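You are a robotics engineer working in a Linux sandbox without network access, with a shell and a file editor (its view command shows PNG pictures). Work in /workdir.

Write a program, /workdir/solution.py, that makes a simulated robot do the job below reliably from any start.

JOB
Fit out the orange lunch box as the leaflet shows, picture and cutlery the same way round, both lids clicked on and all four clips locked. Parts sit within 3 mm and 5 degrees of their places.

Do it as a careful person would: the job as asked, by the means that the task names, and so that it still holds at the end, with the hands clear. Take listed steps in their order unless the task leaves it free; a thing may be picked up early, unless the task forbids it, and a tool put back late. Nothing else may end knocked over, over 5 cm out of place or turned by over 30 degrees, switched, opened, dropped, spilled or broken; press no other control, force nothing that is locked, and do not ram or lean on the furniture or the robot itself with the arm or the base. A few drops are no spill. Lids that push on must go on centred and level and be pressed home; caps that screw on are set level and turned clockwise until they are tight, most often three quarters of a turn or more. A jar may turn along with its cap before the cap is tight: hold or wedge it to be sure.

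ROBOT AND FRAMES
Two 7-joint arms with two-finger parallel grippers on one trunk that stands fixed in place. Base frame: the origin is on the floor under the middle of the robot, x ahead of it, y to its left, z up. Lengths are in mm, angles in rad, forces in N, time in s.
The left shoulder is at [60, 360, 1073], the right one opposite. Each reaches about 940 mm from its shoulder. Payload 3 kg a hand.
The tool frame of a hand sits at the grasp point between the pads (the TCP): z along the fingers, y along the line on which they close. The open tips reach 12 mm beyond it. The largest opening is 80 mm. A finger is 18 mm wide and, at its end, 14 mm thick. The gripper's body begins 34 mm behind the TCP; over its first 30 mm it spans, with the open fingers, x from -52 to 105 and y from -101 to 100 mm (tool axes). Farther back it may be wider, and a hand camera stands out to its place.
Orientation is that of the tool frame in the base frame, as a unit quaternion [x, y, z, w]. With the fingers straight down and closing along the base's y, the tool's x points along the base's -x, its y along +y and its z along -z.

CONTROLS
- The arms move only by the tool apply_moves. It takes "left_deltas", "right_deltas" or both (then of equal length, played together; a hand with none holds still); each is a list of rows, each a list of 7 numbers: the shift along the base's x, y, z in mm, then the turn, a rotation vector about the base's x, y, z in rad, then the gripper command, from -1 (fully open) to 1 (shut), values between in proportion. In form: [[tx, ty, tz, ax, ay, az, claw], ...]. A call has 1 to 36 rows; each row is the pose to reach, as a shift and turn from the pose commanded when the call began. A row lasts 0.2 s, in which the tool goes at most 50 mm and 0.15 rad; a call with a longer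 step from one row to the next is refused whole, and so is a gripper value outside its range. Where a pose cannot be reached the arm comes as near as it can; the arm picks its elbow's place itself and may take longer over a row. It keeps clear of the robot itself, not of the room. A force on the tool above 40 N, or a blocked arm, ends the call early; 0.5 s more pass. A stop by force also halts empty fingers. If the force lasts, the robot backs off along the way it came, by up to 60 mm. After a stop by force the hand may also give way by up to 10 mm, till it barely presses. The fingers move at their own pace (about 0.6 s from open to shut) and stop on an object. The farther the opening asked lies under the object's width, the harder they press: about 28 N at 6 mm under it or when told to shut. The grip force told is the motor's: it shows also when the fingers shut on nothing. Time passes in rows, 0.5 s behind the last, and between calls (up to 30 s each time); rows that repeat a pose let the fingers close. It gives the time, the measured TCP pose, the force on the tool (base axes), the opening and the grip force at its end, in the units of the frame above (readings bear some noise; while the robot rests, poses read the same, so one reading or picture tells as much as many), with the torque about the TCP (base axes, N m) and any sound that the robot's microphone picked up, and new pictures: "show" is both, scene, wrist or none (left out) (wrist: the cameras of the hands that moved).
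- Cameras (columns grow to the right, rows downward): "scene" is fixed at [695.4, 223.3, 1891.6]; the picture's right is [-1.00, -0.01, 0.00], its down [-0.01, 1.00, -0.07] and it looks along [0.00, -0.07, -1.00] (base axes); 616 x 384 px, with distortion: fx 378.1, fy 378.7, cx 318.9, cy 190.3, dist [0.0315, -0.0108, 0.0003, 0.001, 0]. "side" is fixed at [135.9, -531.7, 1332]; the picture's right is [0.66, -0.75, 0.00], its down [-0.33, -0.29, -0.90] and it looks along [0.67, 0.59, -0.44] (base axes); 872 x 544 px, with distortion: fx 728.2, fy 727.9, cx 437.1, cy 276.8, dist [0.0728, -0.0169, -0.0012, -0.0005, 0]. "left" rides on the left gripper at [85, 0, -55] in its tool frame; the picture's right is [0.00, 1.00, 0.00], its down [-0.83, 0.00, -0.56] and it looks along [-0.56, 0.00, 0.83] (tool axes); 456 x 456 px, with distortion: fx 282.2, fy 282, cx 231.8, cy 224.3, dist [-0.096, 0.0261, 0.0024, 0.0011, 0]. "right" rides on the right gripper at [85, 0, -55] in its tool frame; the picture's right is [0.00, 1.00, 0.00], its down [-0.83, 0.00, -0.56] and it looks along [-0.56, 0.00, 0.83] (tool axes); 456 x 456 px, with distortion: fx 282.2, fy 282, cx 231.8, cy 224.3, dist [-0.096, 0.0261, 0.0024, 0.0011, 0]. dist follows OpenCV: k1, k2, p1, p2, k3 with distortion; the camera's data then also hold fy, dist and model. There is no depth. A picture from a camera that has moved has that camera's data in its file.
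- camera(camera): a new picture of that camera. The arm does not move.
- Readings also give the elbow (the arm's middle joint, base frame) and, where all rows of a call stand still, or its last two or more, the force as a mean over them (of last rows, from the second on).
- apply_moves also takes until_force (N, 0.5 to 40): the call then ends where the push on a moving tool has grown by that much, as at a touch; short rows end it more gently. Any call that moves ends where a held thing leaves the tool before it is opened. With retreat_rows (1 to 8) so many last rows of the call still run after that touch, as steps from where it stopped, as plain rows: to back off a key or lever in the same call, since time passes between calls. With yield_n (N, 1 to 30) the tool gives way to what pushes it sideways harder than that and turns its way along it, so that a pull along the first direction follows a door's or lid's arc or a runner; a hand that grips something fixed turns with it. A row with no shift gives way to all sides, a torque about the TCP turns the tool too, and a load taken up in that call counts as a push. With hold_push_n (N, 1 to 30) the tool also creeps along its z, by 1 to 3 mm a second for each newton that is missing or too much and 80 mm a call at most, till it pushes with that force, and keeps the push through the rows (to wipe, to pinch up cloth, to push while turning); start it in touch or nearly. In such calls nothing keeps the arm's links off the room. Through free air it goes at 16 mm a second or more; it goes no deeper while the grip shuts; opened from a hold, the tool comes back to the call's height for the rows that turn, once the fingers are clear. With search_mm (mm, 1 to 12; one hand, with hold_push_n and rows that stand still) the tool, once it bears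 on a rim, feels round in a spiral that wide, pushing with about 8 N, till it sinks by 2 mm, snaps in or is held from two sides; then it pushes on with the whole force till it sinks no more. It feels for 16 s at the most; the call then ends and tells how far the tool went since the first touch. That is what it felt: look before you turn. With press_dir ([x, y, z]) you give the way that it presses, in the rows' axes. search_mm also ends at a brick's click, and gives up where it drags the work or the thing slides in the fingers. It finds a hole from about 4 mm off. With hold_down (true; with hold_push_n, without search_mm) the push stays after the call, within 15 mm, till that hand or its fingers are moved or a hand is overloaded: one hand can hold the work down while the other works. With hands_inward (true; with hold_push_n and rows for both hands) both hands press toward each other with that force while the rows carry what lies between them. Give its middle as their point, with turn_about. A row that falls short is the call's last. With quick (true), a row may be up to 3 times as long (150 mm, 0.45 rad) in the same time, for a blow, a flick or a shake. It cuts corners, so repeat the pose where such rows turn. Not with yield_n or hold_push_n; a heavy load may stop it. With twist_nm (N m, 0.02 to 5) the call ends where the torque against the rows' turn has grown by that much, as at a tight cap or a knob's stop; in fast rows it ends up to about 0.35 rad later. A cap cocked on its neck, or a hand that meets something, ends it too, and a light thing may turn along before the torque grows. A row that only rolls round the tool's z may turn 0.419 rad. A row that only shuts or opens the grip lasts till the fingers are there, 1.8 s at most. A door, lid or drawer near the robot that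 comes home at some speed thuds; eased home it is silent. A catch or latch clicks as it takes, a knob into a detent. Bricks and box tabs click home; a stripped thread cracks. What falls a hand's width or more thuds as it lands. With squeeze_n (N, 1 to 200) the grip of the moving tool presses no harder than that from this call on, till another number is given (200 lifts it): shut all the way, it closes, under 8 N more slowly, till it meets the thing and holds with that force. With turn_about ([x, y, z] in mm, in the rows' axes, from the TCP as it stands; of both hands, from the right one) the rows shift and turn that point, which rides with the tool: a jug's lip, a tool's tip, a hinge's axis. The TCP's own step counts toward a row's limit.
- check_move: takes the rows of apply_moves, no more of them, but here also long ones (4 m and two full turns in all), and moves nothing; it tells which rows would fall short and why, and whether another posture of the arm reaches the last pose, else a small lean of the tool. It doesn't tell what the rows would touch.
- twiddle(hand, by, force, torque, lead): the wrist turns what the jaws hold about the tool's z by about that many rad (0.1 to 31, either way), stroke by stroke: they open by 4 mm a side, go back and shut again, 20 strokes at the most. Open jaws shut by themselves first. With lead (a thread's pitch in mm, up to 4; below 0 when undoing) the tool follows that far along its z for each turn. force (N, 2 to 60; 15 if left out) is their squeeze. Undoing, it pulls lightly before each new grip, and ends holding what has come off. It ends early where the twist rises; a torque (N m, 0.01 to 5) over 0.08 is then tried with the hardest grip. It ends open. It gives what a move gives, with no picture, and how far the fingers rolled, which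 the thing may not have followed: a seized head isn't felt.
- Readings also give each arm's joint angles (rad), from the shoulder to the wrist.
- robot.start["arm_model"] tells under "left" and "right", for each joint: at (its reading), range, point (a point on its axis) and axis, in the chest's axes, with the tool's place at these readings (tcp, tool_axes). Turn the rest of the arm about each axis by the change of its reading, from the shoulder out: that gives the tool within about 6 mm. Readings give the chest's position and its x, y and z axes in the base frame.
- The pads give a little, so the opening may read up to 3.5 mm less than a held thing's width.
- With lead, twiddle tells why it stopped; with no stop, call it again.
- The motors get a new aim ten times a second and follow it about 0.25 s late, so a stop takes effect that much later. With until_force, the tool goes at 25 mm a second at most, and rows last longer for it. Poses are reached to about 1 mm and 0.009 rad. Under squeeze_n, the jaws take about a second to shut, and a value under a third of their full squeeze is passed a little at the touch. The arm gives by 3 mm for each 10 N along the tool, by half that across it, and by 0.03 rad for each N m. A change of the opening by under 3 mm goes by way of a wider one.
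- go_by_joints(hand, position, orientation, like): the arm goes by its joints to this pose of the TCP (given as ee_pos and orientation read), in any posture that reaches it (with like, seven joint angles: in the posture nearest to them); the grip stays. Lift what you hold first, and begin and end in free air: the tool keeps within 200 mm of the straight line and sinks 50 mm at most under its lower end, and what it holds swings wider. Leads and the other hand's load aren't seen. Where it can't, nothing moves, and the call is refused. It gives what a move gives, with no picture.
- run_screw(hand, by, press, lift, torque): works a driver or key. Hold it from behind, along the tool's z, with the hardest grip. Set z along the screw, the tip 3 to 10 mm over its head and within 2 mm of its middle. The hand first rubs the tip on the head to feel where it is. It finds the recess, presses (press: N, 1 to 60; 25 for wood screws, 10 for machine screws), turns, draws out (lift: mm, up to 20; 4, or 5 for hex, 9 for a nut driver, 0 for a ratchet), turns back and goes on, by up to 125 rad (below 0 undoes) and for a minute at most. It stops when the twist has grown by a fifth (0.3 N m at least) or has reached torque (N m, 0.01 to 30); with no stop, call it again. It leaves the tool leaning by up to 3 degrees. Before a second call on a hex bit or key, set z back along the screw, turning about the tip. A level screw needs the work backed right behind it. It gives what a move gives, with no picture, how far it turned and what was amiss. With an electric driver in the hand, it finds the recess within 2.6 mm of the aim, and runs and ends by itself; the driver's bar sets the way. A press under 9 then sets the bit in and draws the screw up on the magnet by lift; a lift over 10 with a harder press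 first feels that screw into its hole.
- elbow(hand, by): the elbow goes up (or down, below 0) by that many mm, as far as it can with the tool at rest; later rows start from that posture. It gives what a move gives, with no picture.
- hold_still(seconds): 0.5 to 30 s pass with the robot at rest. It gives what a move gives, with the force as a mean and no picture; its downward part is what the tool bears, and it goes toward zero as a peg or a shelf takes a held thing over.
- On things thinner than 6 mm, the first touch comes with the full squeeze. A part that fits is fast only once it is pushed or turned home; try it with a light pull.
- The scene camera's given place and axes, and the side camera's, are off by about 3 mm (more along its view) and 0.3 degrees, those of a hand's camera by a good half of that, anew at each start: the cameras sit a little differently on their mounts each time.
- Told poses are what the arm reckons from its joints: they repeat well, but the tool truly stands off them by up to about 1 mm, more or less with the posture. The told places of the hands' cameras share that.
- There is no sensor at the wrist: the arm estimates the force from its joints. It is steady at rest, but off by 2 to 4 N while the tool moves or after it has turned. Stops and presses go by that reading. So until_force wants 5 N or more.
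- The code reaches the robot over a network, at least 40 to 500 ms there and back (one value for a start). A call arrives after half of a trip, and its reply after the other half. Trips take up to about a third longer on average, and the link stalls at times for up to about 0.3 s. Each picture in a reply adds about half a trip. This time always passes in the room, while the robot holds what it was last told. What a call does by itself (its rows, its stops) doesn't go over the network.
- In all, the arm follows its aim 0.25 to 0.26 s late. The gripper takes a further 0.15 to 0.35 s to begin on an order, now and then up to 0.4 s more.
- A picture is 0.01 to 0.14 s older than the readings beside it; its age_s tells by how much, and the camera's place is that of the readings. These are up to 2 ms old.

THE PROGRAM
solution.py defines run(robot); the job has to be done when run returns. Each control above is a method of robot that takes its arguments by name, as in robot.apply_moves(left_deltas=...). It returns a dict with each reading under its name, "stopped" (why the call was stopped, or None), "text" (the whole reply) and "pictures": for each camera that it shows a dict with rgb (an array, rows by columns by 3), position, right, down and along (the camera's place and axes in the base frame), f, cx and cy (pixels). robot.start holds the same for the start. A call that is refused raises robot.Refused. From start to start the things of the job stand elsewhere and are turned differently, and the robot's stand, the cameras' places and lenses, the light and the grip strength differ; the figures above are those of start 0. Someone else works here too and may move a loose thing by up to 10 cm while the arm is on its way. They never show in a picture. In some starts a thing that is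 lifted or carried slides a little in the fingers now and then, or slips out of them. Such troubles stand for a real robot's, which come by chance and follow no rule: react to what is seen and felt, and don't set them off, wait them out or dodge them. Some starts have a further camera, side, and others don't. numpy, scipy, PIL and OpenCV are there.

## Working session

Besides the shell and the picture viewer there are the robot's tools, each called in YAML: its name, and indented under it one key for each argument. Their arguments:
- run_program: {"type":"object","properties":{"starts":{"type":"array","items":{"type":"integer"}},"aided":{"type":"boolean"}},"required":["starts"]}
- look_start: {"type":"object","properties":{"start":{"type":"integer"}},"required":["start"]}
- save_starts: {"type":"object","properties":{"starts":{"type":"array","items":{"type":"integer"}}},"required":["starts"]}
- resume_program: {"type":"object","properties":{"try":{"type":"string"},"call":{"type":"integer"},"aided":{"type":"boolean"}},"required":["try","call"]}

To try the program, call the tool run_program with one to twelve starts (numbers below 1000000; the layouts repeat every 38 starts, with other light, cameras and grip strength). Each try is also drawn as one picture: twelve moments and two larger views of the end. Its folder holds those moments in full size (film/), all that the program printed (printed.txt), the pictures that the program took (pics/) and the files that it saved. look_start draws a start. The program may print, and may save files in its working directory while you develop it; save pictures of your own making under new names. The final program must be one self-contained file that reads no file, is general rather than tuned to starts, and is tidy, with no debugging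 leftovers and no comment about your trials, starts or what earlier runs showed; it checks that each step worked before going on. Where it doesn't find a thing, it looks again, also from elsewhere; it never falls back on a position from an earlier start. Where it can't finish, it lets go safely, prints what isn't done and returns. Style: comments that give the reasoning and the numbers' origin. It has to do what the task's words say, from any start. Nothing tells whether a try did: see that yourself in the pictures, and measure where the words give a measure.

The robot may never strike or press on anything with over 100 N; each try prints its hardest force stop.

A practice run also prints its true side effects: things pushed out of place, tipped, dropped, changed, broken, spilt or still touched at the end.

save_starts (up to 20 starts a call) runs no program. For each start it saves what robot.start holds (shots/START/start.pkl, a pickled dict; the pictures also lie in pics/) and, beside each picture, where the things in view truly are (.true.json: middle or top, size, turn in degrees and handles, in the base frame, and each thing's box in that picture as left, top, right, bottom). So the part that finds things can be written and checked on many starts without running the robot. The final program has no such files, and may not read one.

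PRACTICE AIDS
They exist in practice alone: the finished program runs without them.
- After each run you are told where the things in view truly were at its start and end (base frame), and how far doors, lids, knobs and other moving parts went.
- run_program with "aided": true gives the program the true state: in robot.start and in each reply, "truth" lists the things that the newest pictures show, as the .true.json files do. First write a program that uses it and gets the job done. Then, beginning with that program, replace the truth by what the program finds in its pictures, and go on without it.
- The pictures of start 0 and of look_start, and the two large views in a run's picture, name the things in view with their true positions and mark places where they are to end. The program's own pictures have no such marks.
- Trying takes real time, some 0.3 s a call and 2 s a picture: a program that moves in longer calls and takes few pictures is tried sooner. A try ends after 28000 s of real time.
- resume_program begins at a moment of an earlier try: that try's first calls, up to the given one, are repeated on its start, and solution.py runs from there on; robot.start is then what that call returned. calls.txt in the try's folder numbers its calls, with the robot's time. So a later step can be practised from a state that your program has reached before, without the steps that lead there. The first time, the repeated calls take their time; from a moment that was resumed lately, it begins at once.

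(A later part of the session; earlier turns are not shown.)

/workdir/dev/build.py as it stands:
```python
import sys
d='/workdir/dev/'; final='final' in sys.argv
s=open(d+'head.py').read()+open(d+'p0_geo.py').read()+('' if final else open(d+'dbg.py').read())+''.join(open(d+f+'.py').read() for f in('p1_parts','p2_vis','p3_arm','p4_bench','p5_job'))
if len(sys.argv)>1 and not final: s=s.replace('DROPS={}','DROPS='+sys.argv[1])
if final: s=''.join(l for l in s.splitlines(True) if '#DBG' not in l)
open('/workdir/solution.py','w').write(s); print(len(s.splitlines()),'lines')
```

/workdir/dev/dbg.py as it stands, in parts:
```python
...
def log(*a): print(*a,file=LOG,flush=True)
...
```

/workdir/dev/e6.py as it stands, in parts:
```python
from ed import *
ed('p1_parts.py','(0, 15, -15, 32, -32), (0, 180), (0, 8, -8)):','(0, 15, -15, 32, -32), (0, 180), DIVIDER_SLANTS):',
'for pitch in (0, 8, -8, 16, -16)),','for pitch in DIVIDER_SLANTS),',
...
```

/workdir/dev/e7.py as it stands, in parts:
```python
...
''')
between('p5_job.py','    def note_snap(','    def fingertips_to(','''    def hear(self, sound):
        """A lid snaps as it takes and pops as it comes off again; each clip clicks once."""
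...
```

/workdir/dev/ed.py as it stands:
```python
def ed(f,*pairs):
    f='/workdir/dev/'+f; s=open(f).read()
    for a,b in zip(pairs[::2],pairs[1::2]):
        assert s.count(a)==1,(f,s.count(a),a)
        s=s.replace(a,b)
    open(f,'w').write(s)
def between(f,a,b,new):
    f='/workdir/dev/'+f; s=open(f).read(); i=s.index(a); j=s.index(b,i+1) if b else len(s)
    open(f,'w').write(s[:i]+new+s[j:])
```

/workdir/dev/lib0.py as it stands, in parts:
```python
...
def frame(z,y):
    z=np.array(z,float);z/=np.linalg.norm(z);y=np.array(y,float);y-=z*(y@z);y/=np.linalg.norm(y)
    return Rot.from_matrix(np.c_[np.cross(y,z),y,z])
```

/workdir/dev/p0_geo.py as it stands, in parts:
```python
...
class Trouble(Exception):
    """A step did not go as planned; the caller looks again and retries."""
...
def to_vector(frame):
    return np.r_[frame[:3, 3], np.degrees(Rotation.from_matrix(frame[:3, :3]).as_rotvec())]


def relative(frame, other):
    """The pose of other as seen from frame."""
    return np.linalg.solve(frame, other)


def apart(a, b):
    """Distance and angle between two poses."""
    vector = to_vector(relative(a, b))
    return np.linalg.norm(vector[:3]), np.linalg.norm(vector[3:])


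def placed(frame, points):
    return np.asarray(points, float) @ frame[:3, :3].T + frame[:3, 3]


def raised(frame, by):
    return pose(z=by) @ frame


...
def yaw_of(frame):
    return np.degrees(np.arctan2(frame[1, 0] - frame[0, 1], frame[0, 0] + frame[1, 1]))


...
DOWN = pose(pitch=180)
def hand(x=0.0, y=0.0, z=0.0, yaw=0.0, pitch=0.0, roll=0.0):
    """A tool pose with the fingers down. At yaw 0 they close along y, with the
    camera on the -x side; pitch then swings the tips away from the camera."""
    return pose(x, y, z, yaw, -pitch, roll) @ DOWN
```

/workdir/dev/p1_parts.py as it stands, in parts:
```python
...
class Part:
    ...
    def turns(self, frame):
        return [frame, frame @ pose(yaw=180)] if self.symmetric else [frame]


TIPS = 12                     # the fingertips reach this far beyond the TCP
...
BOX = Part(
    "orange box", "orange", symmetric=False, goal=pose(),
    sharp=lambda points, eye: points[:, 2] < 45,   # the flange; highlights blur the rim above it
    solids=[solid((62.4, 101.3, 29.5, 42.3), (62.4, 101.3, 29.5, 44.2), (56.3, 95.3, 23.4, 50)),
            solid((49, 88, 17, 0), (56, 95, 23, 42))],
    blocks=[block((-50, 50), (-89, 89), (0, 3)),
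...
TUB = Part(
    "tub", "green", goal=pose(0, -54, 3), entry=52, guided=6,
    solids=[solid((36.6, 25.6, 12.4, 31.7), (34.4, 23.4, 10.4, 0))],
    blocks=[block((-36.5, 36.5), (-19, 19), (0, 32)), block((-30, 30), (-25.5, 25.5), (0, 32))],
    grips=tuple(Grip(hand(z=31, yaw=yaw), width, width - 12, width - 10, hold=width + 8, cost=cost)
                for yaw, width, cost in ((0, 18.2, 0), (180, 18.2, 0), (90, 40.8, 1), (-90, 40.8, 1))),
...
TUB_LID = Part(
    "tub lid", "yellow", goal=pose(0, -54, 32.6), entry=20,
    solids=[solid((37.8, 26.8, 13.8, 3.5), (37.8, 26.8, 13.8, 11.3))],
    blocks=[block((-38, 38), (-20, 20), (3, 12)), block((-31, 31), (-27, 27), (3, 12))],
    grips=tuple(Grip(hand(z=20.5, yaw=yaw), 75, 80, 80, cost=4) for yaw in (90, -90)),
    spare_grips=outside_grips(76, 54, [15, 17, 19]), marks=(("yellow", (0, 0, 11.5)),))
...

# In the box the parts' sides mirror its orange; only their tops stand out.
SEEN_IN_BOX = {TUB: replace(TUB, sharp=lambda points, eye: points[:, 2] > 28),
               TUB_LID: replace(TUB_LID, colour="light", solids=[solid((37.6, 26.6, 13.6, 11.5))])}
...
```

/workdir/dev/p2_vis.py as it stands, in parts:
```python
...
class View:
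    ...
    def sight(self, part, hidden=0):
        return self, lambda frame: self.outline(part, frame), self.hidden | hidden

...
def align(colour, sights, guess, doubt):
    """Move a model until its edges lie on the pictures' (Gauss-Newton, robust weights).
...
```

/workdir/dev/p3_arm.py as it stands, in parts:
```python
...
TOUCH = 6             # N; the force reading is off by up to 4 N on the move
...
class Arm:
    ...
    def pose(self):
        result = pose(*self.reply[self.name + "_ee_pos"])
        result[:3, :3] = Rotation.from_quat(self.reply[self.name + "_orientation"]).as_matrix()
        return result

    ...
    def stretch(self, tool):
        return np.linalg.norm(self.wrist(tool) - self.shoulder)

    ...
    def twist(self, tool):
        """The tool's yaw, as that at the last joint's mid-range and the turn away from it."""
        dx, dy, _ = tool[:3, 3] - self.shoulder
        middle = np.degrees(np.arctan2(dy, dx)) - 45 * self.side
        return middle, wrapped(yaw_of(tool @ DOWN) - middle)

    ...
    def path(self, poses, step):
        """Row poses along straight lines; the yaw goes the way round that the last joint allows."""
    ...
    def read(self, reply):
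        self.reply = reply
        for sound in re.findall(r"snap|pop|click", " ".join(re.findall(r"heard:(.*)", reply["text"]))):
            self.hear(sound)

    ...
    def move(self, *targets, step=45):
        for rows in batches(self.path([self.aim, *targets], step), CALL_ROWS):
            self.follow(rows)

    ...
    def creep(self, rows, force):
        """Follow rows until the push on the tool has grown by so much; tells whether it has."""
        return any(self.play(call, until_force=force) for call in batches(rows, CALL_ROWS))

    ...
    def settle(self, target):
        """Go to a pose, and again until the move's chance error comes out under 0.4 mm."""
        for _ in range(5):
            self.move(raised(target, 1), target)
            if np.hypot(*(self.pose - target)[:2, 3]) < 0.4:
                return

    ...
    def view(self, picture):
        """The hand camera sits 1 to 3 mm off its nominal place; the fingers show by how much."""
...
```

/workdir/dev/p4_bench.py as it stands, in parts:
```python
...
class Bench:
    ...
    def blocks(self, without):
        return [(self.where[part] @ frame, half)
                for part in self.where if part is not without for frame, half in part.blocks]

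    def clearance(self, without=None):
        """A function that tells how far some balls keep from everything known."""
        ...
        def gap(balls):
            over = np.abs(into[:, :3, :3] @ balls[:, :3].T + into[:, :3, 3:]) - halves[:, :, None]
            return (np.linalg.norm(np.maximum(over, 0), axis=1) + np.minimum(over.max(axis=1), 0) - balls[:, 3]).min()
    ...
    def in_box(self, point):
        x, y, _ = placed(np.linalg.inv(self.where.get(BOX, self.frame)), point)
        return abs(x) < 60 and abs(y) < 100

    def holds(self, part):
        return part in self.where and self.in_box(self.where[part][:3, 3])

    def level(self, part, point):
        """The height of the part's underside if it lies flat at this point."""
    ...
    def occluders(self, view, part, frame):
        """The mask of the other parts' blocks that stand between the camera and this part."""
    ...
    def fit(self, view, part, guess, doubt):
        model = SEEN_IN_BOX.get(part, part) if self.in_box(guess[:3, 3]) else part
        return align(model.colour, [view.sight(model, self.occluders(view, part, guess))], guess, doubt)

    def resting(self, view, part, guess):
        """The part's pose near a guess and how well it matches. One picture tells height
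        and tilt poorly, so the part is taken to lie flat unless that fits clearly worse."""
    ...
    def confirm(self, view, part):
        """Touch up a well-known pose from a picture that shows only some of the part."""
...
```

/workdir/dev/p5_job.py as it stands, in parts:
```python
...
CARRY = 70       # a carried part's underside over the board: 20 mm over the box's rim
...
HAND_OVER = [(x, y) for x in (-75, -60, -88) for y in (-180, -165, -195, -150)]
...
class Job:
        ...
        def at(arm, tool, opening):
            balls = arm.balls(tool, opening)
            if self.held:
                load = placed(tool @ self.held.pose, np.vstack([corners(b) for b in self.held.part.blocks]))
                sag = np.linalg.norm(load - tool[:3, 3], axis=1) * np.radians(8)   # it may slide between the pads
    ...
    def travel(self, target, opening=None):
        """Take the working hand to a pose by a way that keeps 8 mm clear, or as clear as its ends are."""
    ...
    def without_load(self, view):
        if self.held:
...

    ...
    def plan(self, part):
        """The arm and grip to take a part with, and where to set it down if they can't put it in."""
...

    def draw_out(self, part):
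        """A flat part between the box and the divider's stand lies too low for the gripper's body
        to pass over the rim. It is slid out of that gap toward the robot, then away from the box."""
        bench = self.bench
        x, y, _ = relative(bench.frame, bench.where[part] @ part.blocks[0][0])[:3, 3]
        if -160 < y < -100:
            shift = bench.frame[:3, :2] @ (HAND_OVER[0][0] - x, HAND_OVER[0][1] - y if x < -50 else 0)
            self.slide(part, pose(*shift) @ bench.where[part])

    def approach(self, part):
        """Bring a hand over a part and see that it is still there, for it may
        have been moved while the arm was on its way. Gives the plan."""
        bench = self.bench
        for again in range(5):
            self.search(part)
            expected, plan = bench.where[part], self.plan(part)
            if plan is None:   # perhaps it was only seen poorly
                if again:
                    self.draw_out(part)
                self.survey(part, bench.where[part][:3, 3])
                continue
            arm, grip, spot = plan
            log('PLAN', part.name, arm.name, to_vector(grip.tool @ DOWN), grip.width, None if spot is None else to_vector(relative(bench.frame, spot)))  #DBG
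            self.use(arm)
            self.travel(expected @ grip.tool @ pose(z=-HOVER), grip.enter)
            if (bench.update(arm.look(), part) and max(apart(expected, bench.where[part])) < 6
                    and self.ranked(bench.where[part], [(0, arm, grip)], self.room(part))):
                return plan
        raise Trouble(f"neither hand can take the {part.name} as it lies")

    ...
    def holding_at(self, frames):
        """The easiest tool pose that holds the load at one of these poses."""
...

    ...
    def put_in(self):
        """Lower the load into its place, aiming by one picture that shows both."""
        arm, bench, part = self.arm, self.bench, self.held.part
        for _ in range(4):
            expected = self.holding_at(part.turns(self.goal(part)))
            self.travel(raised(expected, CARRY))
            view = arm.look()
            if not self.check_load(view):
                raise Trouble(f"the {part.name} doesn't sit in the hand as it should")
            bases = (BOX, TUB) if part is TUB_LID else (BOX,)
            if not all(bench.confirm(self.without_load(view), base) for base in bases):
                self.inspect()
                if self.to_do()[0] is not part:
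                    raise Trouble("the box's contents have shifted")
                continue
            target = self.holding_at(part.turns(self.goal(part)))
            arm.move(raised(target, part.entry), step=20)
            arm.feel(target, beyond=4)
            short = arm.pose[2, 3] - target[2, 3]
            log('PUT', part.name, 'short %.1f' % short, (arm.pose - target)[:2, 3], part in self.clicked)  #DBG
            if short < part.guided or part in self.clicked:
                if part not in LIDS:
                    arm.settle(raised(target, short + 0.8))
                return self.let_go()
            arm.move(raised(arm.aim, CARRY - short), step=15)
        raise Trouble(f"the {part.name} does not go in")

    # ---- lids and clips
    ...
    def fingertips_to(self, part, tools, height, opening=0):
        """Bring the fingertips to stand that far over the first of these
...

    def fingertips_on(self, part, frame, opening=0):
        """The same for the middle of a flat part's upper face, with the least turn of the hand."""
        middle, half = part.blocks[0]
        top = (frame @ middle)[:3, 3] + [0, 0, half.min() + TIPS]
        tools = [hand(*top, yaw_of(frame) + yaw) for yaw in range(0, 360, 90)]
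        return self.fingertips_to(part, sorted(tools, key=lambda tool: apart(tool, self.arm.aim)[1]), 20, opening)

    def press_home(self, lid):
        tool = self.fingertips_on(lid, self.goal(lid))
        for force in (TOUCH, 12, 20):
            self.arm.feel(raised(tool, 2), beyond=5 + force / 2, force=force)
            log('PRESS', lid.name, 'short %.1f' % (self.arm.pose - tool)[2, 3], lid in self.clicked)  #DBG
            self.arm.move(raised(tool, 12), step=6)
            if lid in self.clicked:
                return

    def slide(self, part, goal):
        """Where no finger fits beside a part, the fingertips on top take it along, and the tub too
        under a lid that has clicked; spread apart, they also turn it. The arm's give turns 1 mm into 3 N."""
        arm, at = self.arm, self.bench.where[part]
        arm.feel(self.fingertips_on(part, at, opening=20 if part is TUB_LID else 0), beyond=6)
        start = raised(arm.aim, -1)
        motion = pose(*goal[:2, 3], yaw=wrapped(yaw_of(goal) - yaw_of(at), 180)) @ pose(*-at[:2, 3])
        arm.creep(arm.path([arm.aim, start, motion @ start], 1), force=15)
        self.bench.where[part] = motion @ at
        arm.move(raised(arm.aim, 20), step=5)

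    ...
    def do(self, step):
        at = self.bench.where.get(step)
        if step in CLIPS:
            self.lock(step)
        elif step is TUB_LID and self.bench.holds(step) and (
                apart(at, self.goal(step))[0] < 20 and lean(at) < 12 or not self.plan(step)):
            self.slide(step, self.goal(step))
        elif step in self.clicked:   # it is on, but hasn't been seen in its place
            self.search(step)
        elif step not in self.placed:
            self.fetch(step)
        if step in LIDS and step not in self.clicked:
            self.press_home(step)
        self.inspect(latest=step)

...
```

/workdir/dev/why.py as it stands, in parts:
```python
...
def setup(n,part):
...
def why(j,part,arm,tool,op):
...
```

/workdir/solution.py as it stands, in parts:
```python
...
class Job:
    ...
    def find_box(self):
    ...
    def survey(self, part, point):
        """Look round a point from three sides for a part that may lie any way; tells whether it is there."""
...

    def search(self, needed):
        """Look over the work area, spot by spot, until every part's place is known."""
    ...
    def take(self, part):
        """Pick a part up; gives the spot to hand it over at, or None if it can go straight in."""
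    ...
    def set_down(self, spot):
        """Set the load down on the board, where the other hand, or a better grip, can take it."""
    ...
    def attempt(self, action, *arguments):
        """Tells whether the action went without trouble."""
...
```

```bash
cd /workdir/dev && cat ed.py && cat > /tmp/e.py <<'EOF'
import sys; sys.path.insert(0,'/workdir/dev')
from ed import *
ed('p1_parts.py','''# In the box the parts' sides mirror''','''# In the shade the wall under the box's flange loses its colour.
BOX_IN_SHADE = replace(BOX, solids=BOX.solids[:1])
# In the box the parts' sides mirror''')
ed('p4_bench.py','''        model = SEEN_IN_BOX.get(part, part) if self.in_box(guess[:3, 3]) else part
        return align(model.colour, [view.sight(model, self.occluders(view, part, guess))], guess, doubt)
''','''        model = SEEN_IN_BOX.get(part, part) if self.in_box(guess[:3, 3]) else part
        hidden = self.occluders(view, part, guess)
        return max((align(model.colour, [view.sight(model, hidden)], guess, doubt)
                    for model in ((BOX, BOX_IN_SHADE) if part is BOX else [model])), key=lambda result: result[1])
''')
ed('p5_job.py','''        for _ in range(4):
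            expected = self.holding_at(part.turns(self.goal(part)))
''','''        bases, unmoved = (BOX, TUB) if part is TUB_LID else (BOX,), False
        for _ in range(5):
            goal = self.goal(part)
''','''            self.travel(raised(expected, CARRY))
''','''            self.travel(raised(self.holding_at(part.turns(goal)), CARRY))
''','''            bases = (BOX, TUB) if part is TUB_LID else (BOX,)
            if not all(bench.confirm(self.without_load(view), base) for base in bases):
''','''            if not (all(bench.confirm(self.without_load(view), base) for base in bases) or unmoved):
''','''                    raise Trouble("the box's contents have shifted")
                continue
''','''                    raise Trouble("the box's contents have shifted")
                unmoved = max(apart(goal, self.goal(part))) < 2   # then only the view past the load is poor
                continue
''','''            arm.move(raised(arm.aim, CARRY - short), step=15)
''','''            arm.move(raised(arm.aim, CARRY - short), step=15)
            unmoved = False
''')
EOF
python3 /tmp/e.py && python3 build.py && ./lg 057_start169 | grep -E "LOOK|PLAN|STEP|triang|TROUBLE" | sed -E "s/^ LOOK ([0-9]+).*\| (tlid [^|]*).*/ L\1 \2/" | head -40 | cut -c1-150; cat why.py
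```

```text
def ed(f,*pairs):
    f='/workdir/dev/'+f; s=open(f).read()
    for a,b in zip(pairs[::2],pairs[1::2]):
        assert s.count(a)==1,(f,s.count(a),a)
        s=s.replace(a,b)
    open(f,'w').write(s)
def between(f,a,b,new):
    f='/workdir/dev/'+f; s=open(f).read(); i=s.index(a); j=s.index(b,i+1) if b else len(s)
    open(f,'w').write(s[:i]+new+s[j:])
1559 lines
 L0 tlid 908 -200 768 y150 t4 
STEP divider
 L1 tlid 908 -200 768 y150 t4 
PLAN divider left [0 0 39. 0 -16. 0.] 2.2 None
 L2 tlid 908 -200 768 y150 t4 
 L3 tlid 908 -200 768 y150 t4 
 L4 tlid 908 -200 768 y150 t4 
 L5 tlid 908 -200 768 y150 t4 
 L6 tlid 908 -200 768 y150 t4 
STEP tub
PLAN tub right [0 0 28.4 0 -20 0.] 50 [-88. -150 0 0 0 90.]
 L7 tlid 908 -200 768 y150 t4 
 L8 tlid 908 -200 768 y150 t4 
PLAN tub left [0 0 31. 0 0 180.] 18.2 None
 L9 tlid 908 -200 768 y150 t4 
 L10 tlid 908 -200 768 y150 t4 
 L11 tlid 908 -200 768 y150 t4 
STEP tub lid
PLAN tub lid right [10 0 16. 0 50 0.] 53 [-88. -150 0 0 0 150.]
 L12 tlid 934 -114 766 y153 t0 
 L13 tlid 935 -112 766 y153 t0 
 L14 tlid 935 -112 766 y153 t0 
 L15 tlid 935 -112 766 y153 t0 
 triangulate tub lid 0.84 (array([151.5, -246.7, -10 , -0.4, -1. , 152.8]), np.float64(1.0))
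 L16 tlid 935 -112 766 y153 t0 
 L17 tlid 935 -112 766 y153 t0 
 L18 tlid 935 -112 766 y153 t0 
 triangulate tub lid 0.87 (array([151.1, -246.7, -9.9, -0.6, -1.1, 152.8]), np.float64(1.0))
 L19 tlid 935 -112 766 y153 t0 
 L20 tlid 935 -112 766 y153 t0 
 L21 tlid 935 -112 766 y153 t0 
 triangulate tub lid 0.87 (array([151.5, -246.6, -10.3, -0.5, -1.2, 152.7]), np.float64(1.0))
 L22 tlid 935 -112 766 y153 t0 
 L23 tlid 935 -112 766 y153 t0 
 L24 tlid 935 -112 766 y153 t0 
 triangulate tub lid 0.87 (array([151.3, -246.7, -9.9, -0.3, -1.3, 152.8]), np.float64(1.0))
TROUBLE neither hand can take the tub lid as it lies
 L25 tlid 935 -112 766 y153 t0 
 L26 tlid 935 -112 766 y153 t0 
 L27 tlid 935 -112 766 y153 t0 
from mock import *
FN=['bench','board','stand','rest','rest','rest','lidblock','leaflet','rack','flat','flat2','tall']
def setup(n,part):
    m=M(n); j=Job(m); j.bench.frame=m.B; j.bench.where=dict(m.W)
    for p in PARTS[:PARTS.index(part)]: j.bench.where[p]=m.B@p.goal
    return m,j
def why(j,part,arm,tool,op):
    B=[(p.name,j.bench.where[p]@f,h) for p in j.bench.where if p is not part for f,h in p.blocks]+[(n,j.bench.frame@f,h) for n,(f,h) in zip(FN,FURNITURE)]
    b=arm.balls(tool,op); r=[]
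    for n,f,h in B:
        o=np.abs(placed(np.linalg.inv(f),b[:,:3]))-h; d=np.linalg.norm(np.maximum(o,0),axis=1)+np.minimum(o.max(1),0)-b[:,3]
        r.append((round(float(d.min()),1),n,placed(np.linalg.inv(tool),b[d.argmin(),:3]).round().tolist()))
    return min(r)
```

```bash
cd /workdir/dev && python3 - <<'EOF'
# all moves by "someone" seen so far in aided runs: jumps of a part between successive LOOKs while at rest
import glob,os,re,numpy as np
for d in sorted(glob.glob('/workdir/runs/0*')):
    f=d+'/log.txt'
    if not os.path.exists(f): continue
    last={}; step=None; txt=open(f).read()
    if 'DROPS' in txt: continue
    closed=False
    for l in txt.split('\n'):
        if l.startswith('STEP'): step=l
        if l.startswith('  LOOK'):
            for b in l.split('|')[1:]:
                a=b.split()
                try: v=np.array([float(x.lstrip('yt')) for x in a[1:]])
                except: continue
                if len(v)<5: continue
                k=a[0]
                if k in last and last[k][1] and 8<np.hypot(*(v-last[k][0])[:2]) :
                    if v[2]<800 and np.hypot(*(v-last[k][0])[:2])<110: print(os.path.basename(d),step,k,last[k][0],'->',v,'d %.0f'%np.hypot(*(v-last[k][0])[:2]), last.get('box',[None])[0])
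                    last[k]=(v,False)
                elif k not in last: last[k]=(v,True)
EOF
```

```text
017_start23 STEP tub lid box [685. 235. 794.   0.   0.] -> [685. 221. 794.   1.   0.] d 14 [685. 235. 794.   0.   0.]
022_start2 None tub [690. 131. 788.   0.   0.] -> [680. 134. 788.   3.   0.] d 10 [684. 185. 794.   0.   0.]
032_start49 STEP tub tub [ 821. -100.  785.    0.    0.] -> [ 811. -127.  785.   -1.    0.] d 29 [785. 135. 794.   0.   0.]
035_start53 STEP tub tub [821. -50. 785.   0.   0.] -> [796. -24. 785.  -5.   0.] d 36 [785. 185. 794.   0.   0.]
037_start59 STEP tub lid box [685. 185. 794.   0.   0.] -> [684. 176. 794.   0.   0.] d 9 [685. 185. 794.   0.   0.]
037_start60 STEP tub lid box [685. 235. 794.   0.   0.] -> [686. 222. 794.   0.   0.] d 13 [685. 235. 794.   0.   0.]
037_start66 STEP tub tub [ 721. -150.  785.    0.    0.] -> [ 671. -114.  785.   -1.    0.] d 62 [685.  85. 794.   0.   0.]
042_start68 STEP tub lid box [685.  85. 794.   0.   0.] -> [684.  75. 794.   0.   0.] d 10 [685.  85. 794.   0.   0.]
042_start70 STEP tub lid box [685. 135. 794.   0.   0.] -> [684. 126. 794.   0.   0.] d 9 [685. 135. 794.   0.   0.]
042_start73 STEP tub lid box [785. 235. 794.   0.   0.] -> [786. 225. 794.   0.   0.] d 10 [785. 235. 794.   0.   0.]
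042_start74 STEP tub lid box [735. 185. 794.   0.   0.] -> [733. 177. 794.  -1.   0.] d 8 [735. 185. 794.   0.   0.]
042_start75 STEP tub lid box [785. 135. 794.   0.   0.] -> [785. 119. 794.   0.   0.] d 16 [785. 135. 794.   0.   0.]
042_start76 STEP tub lid box [785. 185. 794.   0.   0.] -> [784. 174. 794.  -1.   0.] d 11 [785. 185. 794.   0.   0.]
050_start102 STEP divider div [736.  50. 778.  -5.  71.] -> [671.  50. 777.   6.  74.] d 65 [735. 185. 794.   0.   0.]
051_start103 STEP divider box [685. 135. 794.   0.   0.] -> [693. 129. 794.  -5.   0.] d 10 [685. 135. 794.   0.   0.]
057_start169 STEP tub lid tlid [ 908. -200.  768.  150.    4.] -> [ 934. -114.  766.  153.    0.] d 90 [785. 135. 794.   0.   0.]
```

```bash
cd /workdir/dev && cat > t.py <<'EOF'
from why import *
np.set_printoptions(suppress=True,precision=0,linewidth=200)
m,j=setup(17,TUB_LID); b=j.bench
b.where[TUB_LID]=at=b.frame@pose(151,-247,-9,153)
t=time.time(); print(j.plan(TUB_LID),time.time()-t)
arm=j.arms[1]
R=sorted(((arm.stretch(at@g.tool),k) for k,g in enumerate(TUB_LID.spare_grips) if abs(arm.twist(at@g.tool)[1])<150))
for s,k in R[:60:3]:
    g=TUB_LID.spare_grips[k]; print('%.0f'%s,to_vector(g.tool@DOWN),'tw %.0f'%arm.twist(at@g.tool)[1],why(j,TUB_LID,arm,at@g.tool,g.enter))
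EOF
python3 t.py; ls ../runs/057_start169 ../runs/057_start169/film
```

```text
None 0.38475537300109863
736 [20.  0. 20.  0. 50.  0.] tw 91 (-32.6, 'leaflet', [8.0, -90.0, -44.0])
736 [ 20.  -0.  18.  76.  -0. 163.] tw -89 (-36.9, 'board', [90.0, -28.0, -70.0])
742 [10.  0. 20.  0. 50.  0.] tw 92 (-40.3, 'leaflet', [8.0, -90.0, -44.0])
743 [ 10.  -0.  18.  76.  -0. 163.] tw -88 (-41.3, 'leaflet', [-8.0, 90.0, -44.0])
743 [10.  0. 16.  0. 50.  0.] tw 92 (-42.3, 'leaflet', [8.0, -90.0, -44.0])
743 [20.  0. 18.  0. 40.  0.] tw 91 (-36.4, 'leaflet', [8.0, -90.0, -44.0])
749 [ 0.  0. 20.  0. 50.  0.] tw 92 (-48.0, 'leaflet', [8.0, -90.0, -44.0])
749 [  0.   0.  18.  76.  -0. 163.] tw -88 (-49.0, 'leaflet', [-8.0, 90.0, -44.0])
750 [ 10.  -0.  20.  62.  -0. 169.] tw -88 (-43.1, 'leaflet', [-8.0, 90.0, -44.0])
750 [ -0.   9.  18. -39. -39. -84.] tw 3 (-35.6, 'board', [90.0, 28.0, -70.0])
750 [10.  0. 16.  0. 40.  0.] tw 92 (-45.1, 'leaflet', [8.0, -90.0, -44.0])
754 [20.  0. 20.  0. 30.  0.] tw 91 (-39.4, 'leaflet', [8.0, -90.0, -44.0])
755 [ 20.  -0.  18.  47.  -0. 174.] tw -89 (-40.4, 'leaflet', [-8.0, 90.0, -44.0])
755 [ 20.  -0.  16.  47.  -0. 174.] tw -89 (-41.4, 'leaflet', [-8.0, 90.0, -44.0])
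755 [-10.   0.  20.  76.  -0. 163.] tw -87 (-53.9, 'leaflet', [8.0, 90.0, -44.0])
756 [-10.   0.  18.  76.  -0. 163.] tw -87 (-54.9, 'leaflet', [8.0, 90.0, -44.0])
756 [  0.   0.  20.  62.  -0. 169.] tw -88 (-50.9, 'leaflet', [-8.0, 90.0, -44.0])
757 [ -0.   9.  18. -31. -31. -86.] tw 3 (-17.4, 'board', [90.0, 28.0, -70.0])
757 [ -0.   9.  16. -31. -31. -86.] tw 3 (-19.4, 'board', [90.0, 28.0, -70.0])
760 [  0.  -9.  20. -39. -39. -84.] tw 2 (-27.5, 'board', [90.0, 28.0, -70.0])
../runs/057_start169:
calls.txt
film
film.png
log.txt
pics
printed.txt
shots.pkl
solution.py

../runs/057_start169/film:
00_0s.png
01_36s.png
02_72s.png
03_111s.png
04_163s.png
05_226s.png
06_352s.png
07_487s.png
08_636s.png
09_745s.png
10_874s.png
11_981s.png
```

View /workdir/runs/057_start169/film.png

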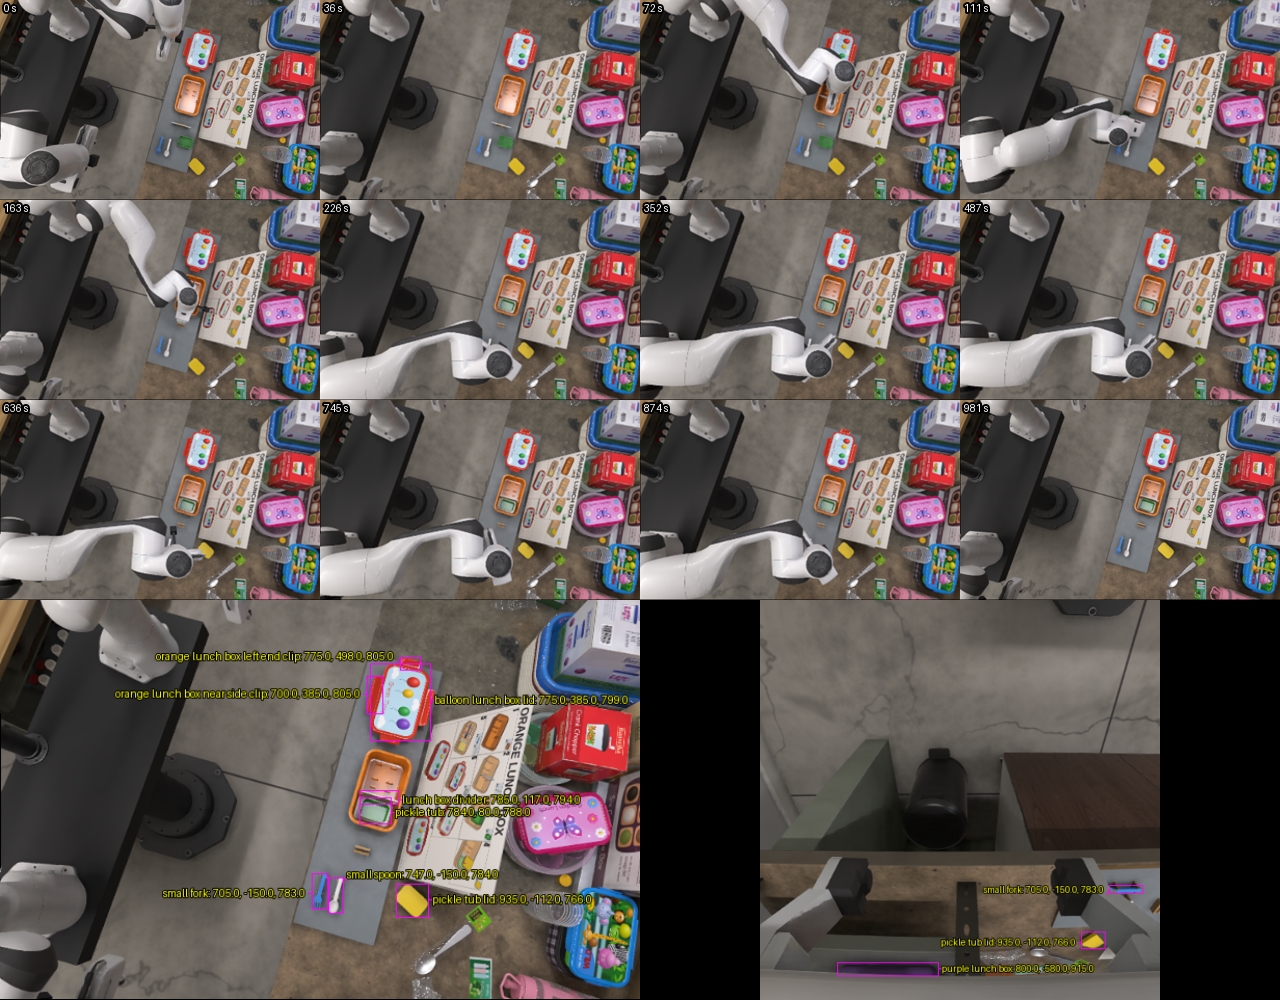

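```bash
cd /workdir/dev && cat > mv.py <<'EOF'
from why import *
import pickle
np.set_printoptions(suppress=True,precision=0,linewidth=200)
out=[]
for n in range(int(sys.argv[1]),38,2):
    rng=np.random.default_rng(n)
    for part in (TUB,TUB_LID):
        m,j=setup(n,part); b=j.bench; at0=relative(b.frame,b.where[part]); gap=b.clearance(part); k=0; tries=0
        while k<int(sys.argv[2]) and tries<200:
            tries+=1
            r=rng.uniform(25,100); a=rng.uniform(0,6.283); x,y=at0[:2,3]+r*np.array([np.cos(a),np.sin(a)]); yaw=yaw_of(at0)+rng.uniform(-6,6)
            F=b.frame@pose(x,y,0,yaw); F[2,3]=b.level(part,F[:3,3])
            body=placed(F,np.vstack(part.solids)); lv={b.level(part,p) for p in body}
            if len(lv)>1 or gap(np.c_[body+[0,0,1],np.zeros(len(body))])<0 or x<-90: continue
            k+=1; b.where[part]=F; p=j.plan(part); out.append((n,part.name,x,y,yaw,p is not None,b.frame[:3,3]))
pickle.dump(out,open(f'/tmp/mv{sys.argv[1]}.pkl','wb'))
EOF
(python3 mv.py 0 6 & python3 mv.py 1 6; wait); python3 - <<'EOF'
import pickle,numpy as np
o=pickle.load(open('/tmp/mv0.pkl','rb'))+pickle.load(open('/tmp/mv1.pkl','rb'))
for nm in('tub','tub lid'):
    a=[r for r in o if r[1]==nm]; print(nm,len(a),sum(not r[5] for r in a))
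    for r in a:
        if not r[5]: print('  ',r[0],'%.0f %.0f %.0f'%r[2:5],'dist %.0f'%np.linalg.norm(r[6]+[r[2],r[3],0]-[60,-360,1073]))
EOF
```

```text
tub 228 5
   35 151 -277 170 dist 980
   35 137 -331 162 dist 951
   35 129 -240 167 dist 974
   35 140 -293 164 dist 965
   37 196 -300 -85 dist 989
tub lid 228 25
   16 -40 -302 89 dist 687
   26 146 -252 -4 dist 923
   26 164 -249 -8 dist 940
   28 207 -272 88 dist 903
   32 183 -256 8 dist 896
   32 157 -246 -1 dist 875
   9 142 -266 -82 dist 960
   11 134 -294 -123 dist 933
   11 151 -271 -125 dist 954
   11 137 -331 -118 dist 929
   11 129 -289 -122 dist 929
   11 124 -312 -124 dist 921
   15 145 -323 -10 dist 948
   17 145 -292 149 dist 944
   17 159 -314 148 dist 952
   17 179 -300 148 dist 973
   21 186 -313 33 dist 897
   31 138 -486 -100 dist 824
   31 121 -488 -102 dist 808
   33 147 -338 -67 dist 958
   33 136 -318 -69 dist 954
   33 140 -377 -65 dist 943
   35 121 -432 138 dist 913
   35 127 -292 143 dist 954
   35 131 -428 139 dist 923
```

```bash
cd /workdir/dev && cat > /tmp/e.py <<'EOF'
import sys; sys.path.insert(0,'/workdir/dev')
from ed import *
between('p5_job.py','    def draw_out(self, part):','    def approach(self, part):','''    def draw_out(self, part):
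        """Slide a flat part that no grip gets at to a better place."""
        bench = self.bench
        x, y, _ = relative(bench.frame, bench.where[part] @ part.blocks[0][0])[:3, 3]
        if -160 < y < -100:   # too low beside the box for the gripper's body: out of that gap, then away
            shift = HAND_OVER[0][0] - x, HAND_OVER[0][1] - y if x < -50 else 0
        elif part is TUB_LID:   # too far off: toward the board's open end, whose edge also squares it up
            shift = np.clip((20 - x, -330 - y), (-45, -25), (45, 25))
        else:
            return
        self.slide(part, pose(*bench.frame[:3, :2] @ shift) @ bench.where[part])

''')
between('p5_job.py','    def fingertips_on(self','    def press_home(self','''    def fingertips_on(self, part, frame, opening=0):
        """The same for the middle of a flat part's upper face, with the least
        turn of the hand; else for a spot near its edge, with the hand slanted."""
        middle, half = part.blocks[0]
        top = raised(frame @ middle, half.min())
        upright = [hand(*top[:3, 3], yaw_of(frame) + yaw) @ pose(z=-TIPS) for yaw in range(0, 360, 90)]
        upright.sort(key=lambda tool: apart(tool, self.arm.aim)[1])
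        spots = placed(top, 0.75 * half * list(itertools.product((-1, 1), (0, -1, 1), [0])))
        slanted = [hand(*spot, yaw, -pitch) @ pose(9, 0, -TIPS)
                   for pitch in (20, 35, 48) for spot in spots for yaw in (180, 195, 165)]
        return self.fingertips_to(part, upright + slanted * (not self.bench.holds(part)), 20, opening)

''')
ed('p5_job.py','def slide(self, part, goal):','def slide(self, part, goal, opening=0):',
'self.fingertips_on(part, at, opening=20 if part is TUB_LID else 0)','self.fingertips_on(part, at, opening)',
'self.slide(step, self.goal(step))','self.slide(step, self.goal(step), opening=20)')
EOF
python3 /tmp/e.py && python3 build.py && cat res.py | head -40; cat rb
```

```text
1567 lines

def resumed(robot):
    """The job's state right after a test drop, rebuilt from that run's log."""
    import glob
    t=robot.start['t']
    for d in sorted(glob.glob('/workdir/runs/*')):
        try: L=open(d+'/log.txt').read().split('\n')
        except OSError: continue
        hits=[i for i,l in enumerate(L) if 'TEST DROP' in l and abs(float(L[i-1].split()[0])-t)<.35]
        if not hits or not any(l.startswith('roughness') for l in L): continue
        i=hits[0]; n=int(d.split('start')[1]); S=pickle.load(open(d+'/shots.pkl','rb')); O=S[-1][4]
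        h={'l':'left','r':'right'}[L[i-1].split()[1]]
        at=np.array(L[i-1].split('[')[1].split(']')[0].split(),float)+O
        if np.linalg.norm(at-robot.start[h+'_ee_pos'])<3: break
    else: raise SystemExit('no such drop')
    st=pickle.load(open('/workdir/shots/0/start.pkl','rb')); robot.start['arm_model']=st['arm_model']
    j=Job(robot); ORIGIN[:]=O; b=j.bench; b.frame=pose(*O)
    for a in j.arms:
        a.camera_errors=[s for s in S if s[0]==a.name][-1][3] if any(s[0]==a.name for s in S) else []; a.opening=round(a.width)
        if a.name==h: j.arm=a
    step=[l[5:] for l in L[:i] if l.startswith('STEP')][-1]; part=[p for p in PARTS if p.name==step][0]; T={}
    for l in L[:i]:
        if l.startswith('  LOOK'): T.update({x.split()[0]:[float(y.lstrip('yt')) for y in x.split()[1:]] for x in l.split('|')[1:]})
    for p,k,z in zip((BOX,*PARTS),'box div tub tlid fork spoon lid'.split(),(25,22,16,6,2,3,5)): b.where[p]=pose(*T[k][:4])@pose(z=-z)
    done=PARTS[:PARTS.index(part)]
    for p in done:
        if apart(b.where[p],b.where[BOX]@p.goal)[0]>6: b.where.pop(p)
    j.placed=set(done); j.clicked={TUB_LID}&j.placed; j.tries[part]=1
    g=min(part.grips,key=lambda g:abs(g.hold-j.arm.opening))
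    j.held=Held(part,g,min((x.hang for x in part.grips),key=lambda x:apart(j.arm.pose@x,pose())[1]),b.where.pop(part))
    full=j.to_do; j.to_do=lambda:[s for s in full() if s is part]
    log('RESUMED',d,step); log('STEP',step); log('TROUBLE TEST DROP')
    return j,part
#!/bin/bash
cd /workdir/dev; python3 build.py; cat res.py exp.py >> ../solution.py
```

run_program:
  starts: [169,163]
  aided: true

```text
start 169: the program ran to its end; ended at 608 s after 350 calls; force stops 0; side effects: none; picture: runs/058_start169/film.png
truly, at the start (base frame, mm): lunch box divider middle [780.0, -25.0, 791.0], turned -90.0 degrees; pickle tub middle [821.0, -100.0, 785.0], turned -90.0 degrees; small spoon middle [747.0, -150.0, 784.0], turned -90.0 degrees; small fork middle [705.0, -150.0, 783.0], turned -90.0 degrees; pickle tub lid middle [908.0, -200.0, 768.0], turned 60.0 degrees; balloon lunch box lid middle [775.0, 385.0, 799.0], turned -90.0 degrees; orange lunch box right end clip middle [775.0, 271.0, 805.0], turned to 110.0 degrees (shut 0.0, open 110.0); orange lunch box near side clip middle [700.0, 385.0, 805.0], turned to 110.0 degrees (shut 0.0, open 110.0); orange lunch box middle [785.0, 135.0, 794.0], turned -90.0 degrees; lunch box work board middle [765.0, 135.0, 779.0], turned -90.0 degrees; orange lunch box far side clip middle [850.0, 385.0, 805.0], turned to 110.0 degrees (shut 0.0, open 110.0); orange lunch box left end clip middle [775.0, 498.0, 805.0], turned to 110.0 degrees (shut 0.0, open 110.0); lunch box leaflet middle [979.0, 149.0, 893.0], turned -90.0 degrees; purple lunch box left end clip middle [795.0, -480.0, 932.0], turned to -0.0 degrees (shut 0.0, open 110.0)
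truly, at the end (base frame, mm): lunch box divider middle [786.0, 116.0, 794.0], turned -90.0 degrees; pickle tub middle [786.0, 80.0, 788.0], turned 90.0 degrees; small spoon middle [805.0, 170.0, 792.0], turned -90.0 degrees; small fork middle [766.0, 171.0, 791.0], turned -90.0 degrees; pickle tub lid middle [787.0, 80.0, 807.0], turned 90.0 degrees; balloon lunch box lid middle [786.0, 134.0, 820.0], turned -90.0 degrees; purple lunch box near side clip middle [735.0, -584.0, 932.0], turned to -0.0 degrees (shut 0.0, open 110.0); purple lunch box left end clip middle [795.0, -480.0, 932.0], turned to -0.0 degrees (shut 0.0, open 110.0); purple lunch box lid middle [800.0, -580.0, 941.0], turned -87.0 degrees; purple lunch box middle [800.0, -580.0, 915.0], turned -87.0 degrees
truly, parts that move: orange lunch box right end clip turns from 0 (shut) to 110 (open) degrees: 110 at the start, 0.2 to 110 on the way, 0.3 at the end; orange lunch box near side clip turns from 0 (shut) to 110 (open) degrees: 110 at the start, 0.4 to 110 on the way, 0.4 at the end; orange lunch box far side clip turns from 0 (shut) to 110 (open) degrees: 110 at the start, 0.3 to 110 on the way, 0.4 at the end; orange lunch box left end clip turns from 0 (shut) to 110 (open) degrees: 110 at the start, 0.2 to 110 on the way, 0.2 at the end; purple lunch box left end clip turns from 0 (shut) to 110 (open) degrees: -0 at the start, -0 to -0 on the way, -0 at the end; purple lunch box near side clip turns from 0 (shut) to 110 (open) degrees: -0 at the start, -0 to -0 on the way, -0 at the end; pink lunch box right end clip turns from 0 (shut) to 110 (open) degrees: -0 at the start, -0 to -0 on the way, -0 at the end; right bench cupboard door turns from 0 (shut) to 108 (open) degrees: 0 at the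 start, 0 to 0 on the way, 0 at the end
the fingers met something over the tub
the fingers met something over the tub lid
The lunch box is fitted out and locked.

start 163: the program ran to its end; ended at 598 s after 306 calls; force stops 0; side effects: none; picture: runs/058_start163/film.png
truly, at the start (base frame, mm): lunch box divider middle [780.0, -25.0, 791.0], turned -90.0 degrees; pickle tub middle [821.0, -100.0, 785.0], turned -90.0 degrees; small spoon middle [747.0, -150.0, 784.0], turned -90.0 degrees; small fork middle [705.0, -150.0, 783.0], turned -90.0 degrees; pickle tub lid middle [876.0, -215.0, 774.0], turned 148.0 degrees; balloon lunch box lid middle [775.0, 385.0, 799.0], turned -90.0 degrees; orange lunch box right end clip middle [775.0, 271.0, 805.0], turned to 110.0 degrees (shut 0.0, open 110.0); orange lunch box middle [785.0, 135.0, 794.0], turned -90.0 degrees; lunch box work board middle [765.0, 135.0, 779.0], turned -90.0 degrees; orange lunch box near side clip middle [700.0, 385.0, 805.0], turned to 110.0 degrees (shut 0.0, open 110.0); purple lunch box left end clip middle [795.0, -480.0, 932.0], turned to -0.0 degrees (shut 0.0, open 110.0); purple lunch box near side clip middle [735.0, -584.0, 932.0], turned to -0.0 degrees (shut 0.0, open 110.0)
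truly, at the end (base frame, mm): lunch box divider middle [787.0, 116.0, 794.0], turned -90.0 degrees; pickle tub middle [786.0, 79.0, 788.0], turned 90.0 degrees; small spoon middle [805.0, 171.0, 792.0], turned -90.0 degrees; small fork middle [765.0, 170.0, 791.0], turned -90.0 degrees; pickle tub lid middle [786.0, 79.0, 807.0], turned 90.0 degrees; balloon lunch box lid middle [786.0, 134.0, 820.0], turned -90.0 degrees; purple lunch box left end clip middle [795.0, -480.0, 932.0], turned to -0.0 degrees (shut 0.0, open 110.0); purple lunch box middle [800.0, -580.0, 915.0], turned -87.0 degrees
truly, parts that move: orange lunch box right end clip turns from 0 (shut) to 110 (open) degrees: 110 at the start, 0.2 to 110 on the way, 0.2 at the end; orange lunch box near side clip turns from 0 (shut) to 110 (open) degrees: 110 at the start, 0.2 to 110 on the way, 0.3 at the end; purple lunch box left end clip turns from 0 (shut) to 110 (open) degrees: -0 at the start, -0 to -0 on the way, -0 at the end; purple lunch box near side clip turns from 0 (shut) to 110 (open) degrees: -0 at the start, -0 to -0 on the way, -0 at the end; orange lunch box far side clip turns from 0 (shut) to 110 (open) degrees: 110 at the start, 0.4 to 110 on the way, 0.4 at the end; orange lunch box left end clip turns from 0 (shut) to 110 (open) degrees: 110 at the start, 0.2 to 110 on the way, 0.2 at the end; pink lunch box near side clip turns from 0 (shut) to 110 (open) degrees: -0 at the start, -0 to -0 on the way, -0 at the end; right bench cupboard door turns from 0 (shut) to 108 (open) degrees: 0 at the start, 0 to 0 on the way, 0 at the end
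The lunch box is fitted out and locked.
```

```bash
cd /workdir/dev && ./ev 058_start169; ./ev 058_start163; ./sh 058_start169 "tub lid" tlid 40; ./sh 058_start169 "tub" tub 20; ./lg 058_start169 | grep -B4 -A1 "TROUBLE" | cut -c1-200
```

```text
STEP divider;put 0.2;I:divider 0.6/0.3
STEP tub;TROUBLE the fingers met something over the tub;I:divider 0.4/0.2
STEP tub;put -0.0;I:tub 0.6/0.1;I:divider 0.9/0.3
STEP tub lid;TROUBLE the fingers met something over the tub lid;I:tub 0.2/0.0;I:divider 0.5/0.2
STEP tub lid;put -0.3;press 0.4 True;I:tub lid 0.2/0.3;I:divider 0.4/0.2
STEP fork;put -0.3;I:fork 1.2/0.2;I:tub lid 0.3/0.3;I:divider 0.6/0.2
STEP spoon;put 0.2;I:spoon 0.3/0.0;I:fork 1.5/0.2;I:tub lid 0.4/0.3;I:divider 1.0/0.2
STEP box lid;put -0.6;press 0.8 True near 0 far 2 right 3 left 4;
STEP divider;put -0.0;I:divider 1.0/0.0
STEP tub;put -0.8;I:tub 1.2/0.2;I:divider 0.9/0.0
STEP tub lid;put -0.6;press -0.1 True;I:tub lid 2.9/0.9;I:tub lid 2.4/0.9;I:divider 1.2/0.1
STEP tub lid;I:tub lid 1.2/0.3;I:divider 1.2/0.1
STEP fork;put 0.1;I:fork 0.8/0.3;I:tub lid 1.2/0.4;I:divider 1.4/0.2
STEP spoon;put -0.6;I:spoon 0.9/0.5;I:fork 0.8/0.3;I:tub lid 1.3/0.2;I:divider 1.5/0.1
STEP box lid;put -1.3;press 0.7 True near 1 far 2 right 3 left 4;
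STEP tub lid
PLAN tub lid right [10 0 16. 0 50 0.] 53 [-88. -150 0 0 0 150.]
 L15 tlid 908 -200 768 y150 t4 
TROUBLE the fingers met something over the tub lid
 triangulate tub lid 0.96 (([123.4, -335.1, -7.6, 4. , 0.3, 150.5]), (3.0))
STEP tub lid
PLAN tub lid right [10 0 16. 0 50 0.] 53 [-88. -150 0 0 0 150.]
 L21 tlid 697 -15 845 y151 t1 
 in hand tub lid 0.92 slid 0.92 [-0.1 -0.4 -0.2 0.4 -0.1 -0.2] [0 -0.4 -0.2 0.5 -0.5 -0.]
PLAN tub lid left [0 0 20.5 0 0 90.] 75 None
 L22 tlid 697 -15 775 y150 t0 
 L23 tlid 785 79 881 y180 t3 
 in hand tub lid 0.95 slid 0.97 [-0.7 -0.6 -2.9 -2.4 0.1 0.3] [-0.9 -0.8 -2.6 -2.8 0 -0.]
PUT tub lid short -0.3 [0.4 -0.] False
 tips room 9.6
PRESS tub lid short 0.4 True
 L24 tlid 786 80 807 y180 t0 
STEP tub
PLAN tub right [0 0 28.4 0 -20 0.] 50 [-88. -150 0 0 0 90.]
 L5 tub 821 -100 785 y0 t0 
 L6 tub 697 -16 855 y90 t1 
 in hand tub 0.98 slid 0.98 [-0.1 -1. -0.3 -0.8 -0.3 0.4] [-0.1 -0.8 0.2 -0.7 -0.9 0.7]
PLAN tub left [0 0 31. 0 0 180.] 18.2 None
 L7 tub 696 -16 785 y90 t0 
TROUBLE the fingers met something over the tub
 L8 tub 697 -46 785 y90 t0 
 triangulate tub 0.76 (([-85.1, -180.7, -0.6, -1.8, -4.3, 90.3]), (4.0))
STEP tub
PLAN tub left [0 0 31. 0 0 180.] 18.2 None
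 still tub 0.92
 L13 tub 785 79 858 y180 t4 
 in hand tub 0.90 slid 0.91 [-0.5 -0.3 0.7 3.1 -0.8 0.2] [-0.7 -0.4 0.9 3.3 -0.8 0.5]
PUT tub short -0.0 [0.1 0.3] False
 L14 tub 785 80 788 y180 t0 
 LOOK 7 | div 785 116 794 y0 t0 | tub 696 -16 785 y90 t0 | spoon 747 -150 784 y0 t0 | fork 705 -150 783 y0 t0 | tlid 908 -200 768 y150 t4 | lid 775 385 799 y0 t0 | box 785 134 794 y0 t0
 measure tub free 0.88 flat 0.82 seen 1.00 [-88.8 -150 0 0 0 90.] free-flat [0.7 -0.3 -0.7 -0.4 -4.1 0.4]
 135.2 l [-88.3 -153.3 55.] e30 yaw -89.9 [4. -0.2] err [0.5 0 0.9] F 4.1 -1.1 1.4 w 7.0 0.1
 137.3 l [-87.3 -152.6 44.] e30 yaw -89.9 [4. -0.2] err [1.3 -1. 13.8] F 1.9 -0.9 -0.2 w 7.0 0.0 TOUCH6
TROUBLE the fingers met something over the tub
 138.3 l [-88.3 -152.7 44.3] e30 yaw -89.5 [4.1 -0.7] err [-1. -0.1 0.3] F 1.6 -2.0 -0.7 w 7.1 0.9
--
 LOOK 15 | div 785 116 794 y0 t0 | tub 785 80 788 y180 t0 | spoon 747 -150 784 y0 t0 | fork 705 -150 783 y0 t0 | tlid 908 -200 768 y150 t4 | lid 775 385 799 y0 t0 | box 785 134 794 y0 t0
 measure tub lid free 0.99 flat 0.94 seen 1.00 [123.4 -336.3 -9. 0 0 150.4] free-flat [0.5 0.2 3.4 2. -2.8 0.2]
 224.1 r [99.6 -321.9 22.8] e-6 yaw 150.5 [-24.8 -43.4] err [0.6 0.2 0.4] F 2.6 2.0 1.7 w 68.2 0.2
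 226.4 r [110 -327.7 12.1] e-7 yaw 150.5 [-24.8 -43.4] err [-5. 3.5 5.1] F -0.3 -0.5 -0.4 w 68.2 0.2 TOUCH7
TROUBLE the fingers met something over the tub lid
 227.4 r [110.1 -327.8 12.] e-7 yaw 150.5 [-24.8 -43.4] err [0.1 -0.1 -0.1] F -1.4 0.0 -0.1 w 68.2 0.1
```

```bash
cd /workdir/dev && cat > /tmp/e.py <<'EOF'
import sys; sys.path.insert(0,'/workdir/dev')
from ed import *
between('p3_arm.py','        way = (target - self.aim)[:3, 3]','    def settle(','''        for _ in range(2):   # an early, light touch that doesn't repeat was the reading's error
            way = (target - self.aim)[:3, 3]
            near = pose(*-way * min(1, 4 / max(np.linalg.norm(way), 1e-6))) @ target
            touched = self.creep(self.path([self.aim, near], 3) + self.path([near, raised(target, -beyond)], 1), force)
            if not touched or force > TOUCH or (self.aim - target)[2, 3] < 2:
                break
        return touched

''')
EOF
python3 /tmp/e.py && python3 build.py && cat >> ../solution.py <<'EOF'

def run(robot):
    j=Job(robot); j.find_box(); j.search(TUB_LID)
    for k in range(2):
        log('STEP draw', to_vector(relative(j.bench.frame,j.bench.where[TUB_LID])))
        j.attempt(j.draw_out,TUB_LID)
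        j.survey(TUB_LID,j.bench.where[TUB_LID][:3,3])
    log('END', to_vector(relative(j.bench.frame,j.bench.where[TUB_LID])))
    spot=j.take(TUB_LID)
    if spot is not None: j.set_down(spot)
EOF
```

```text
1570 lines
```

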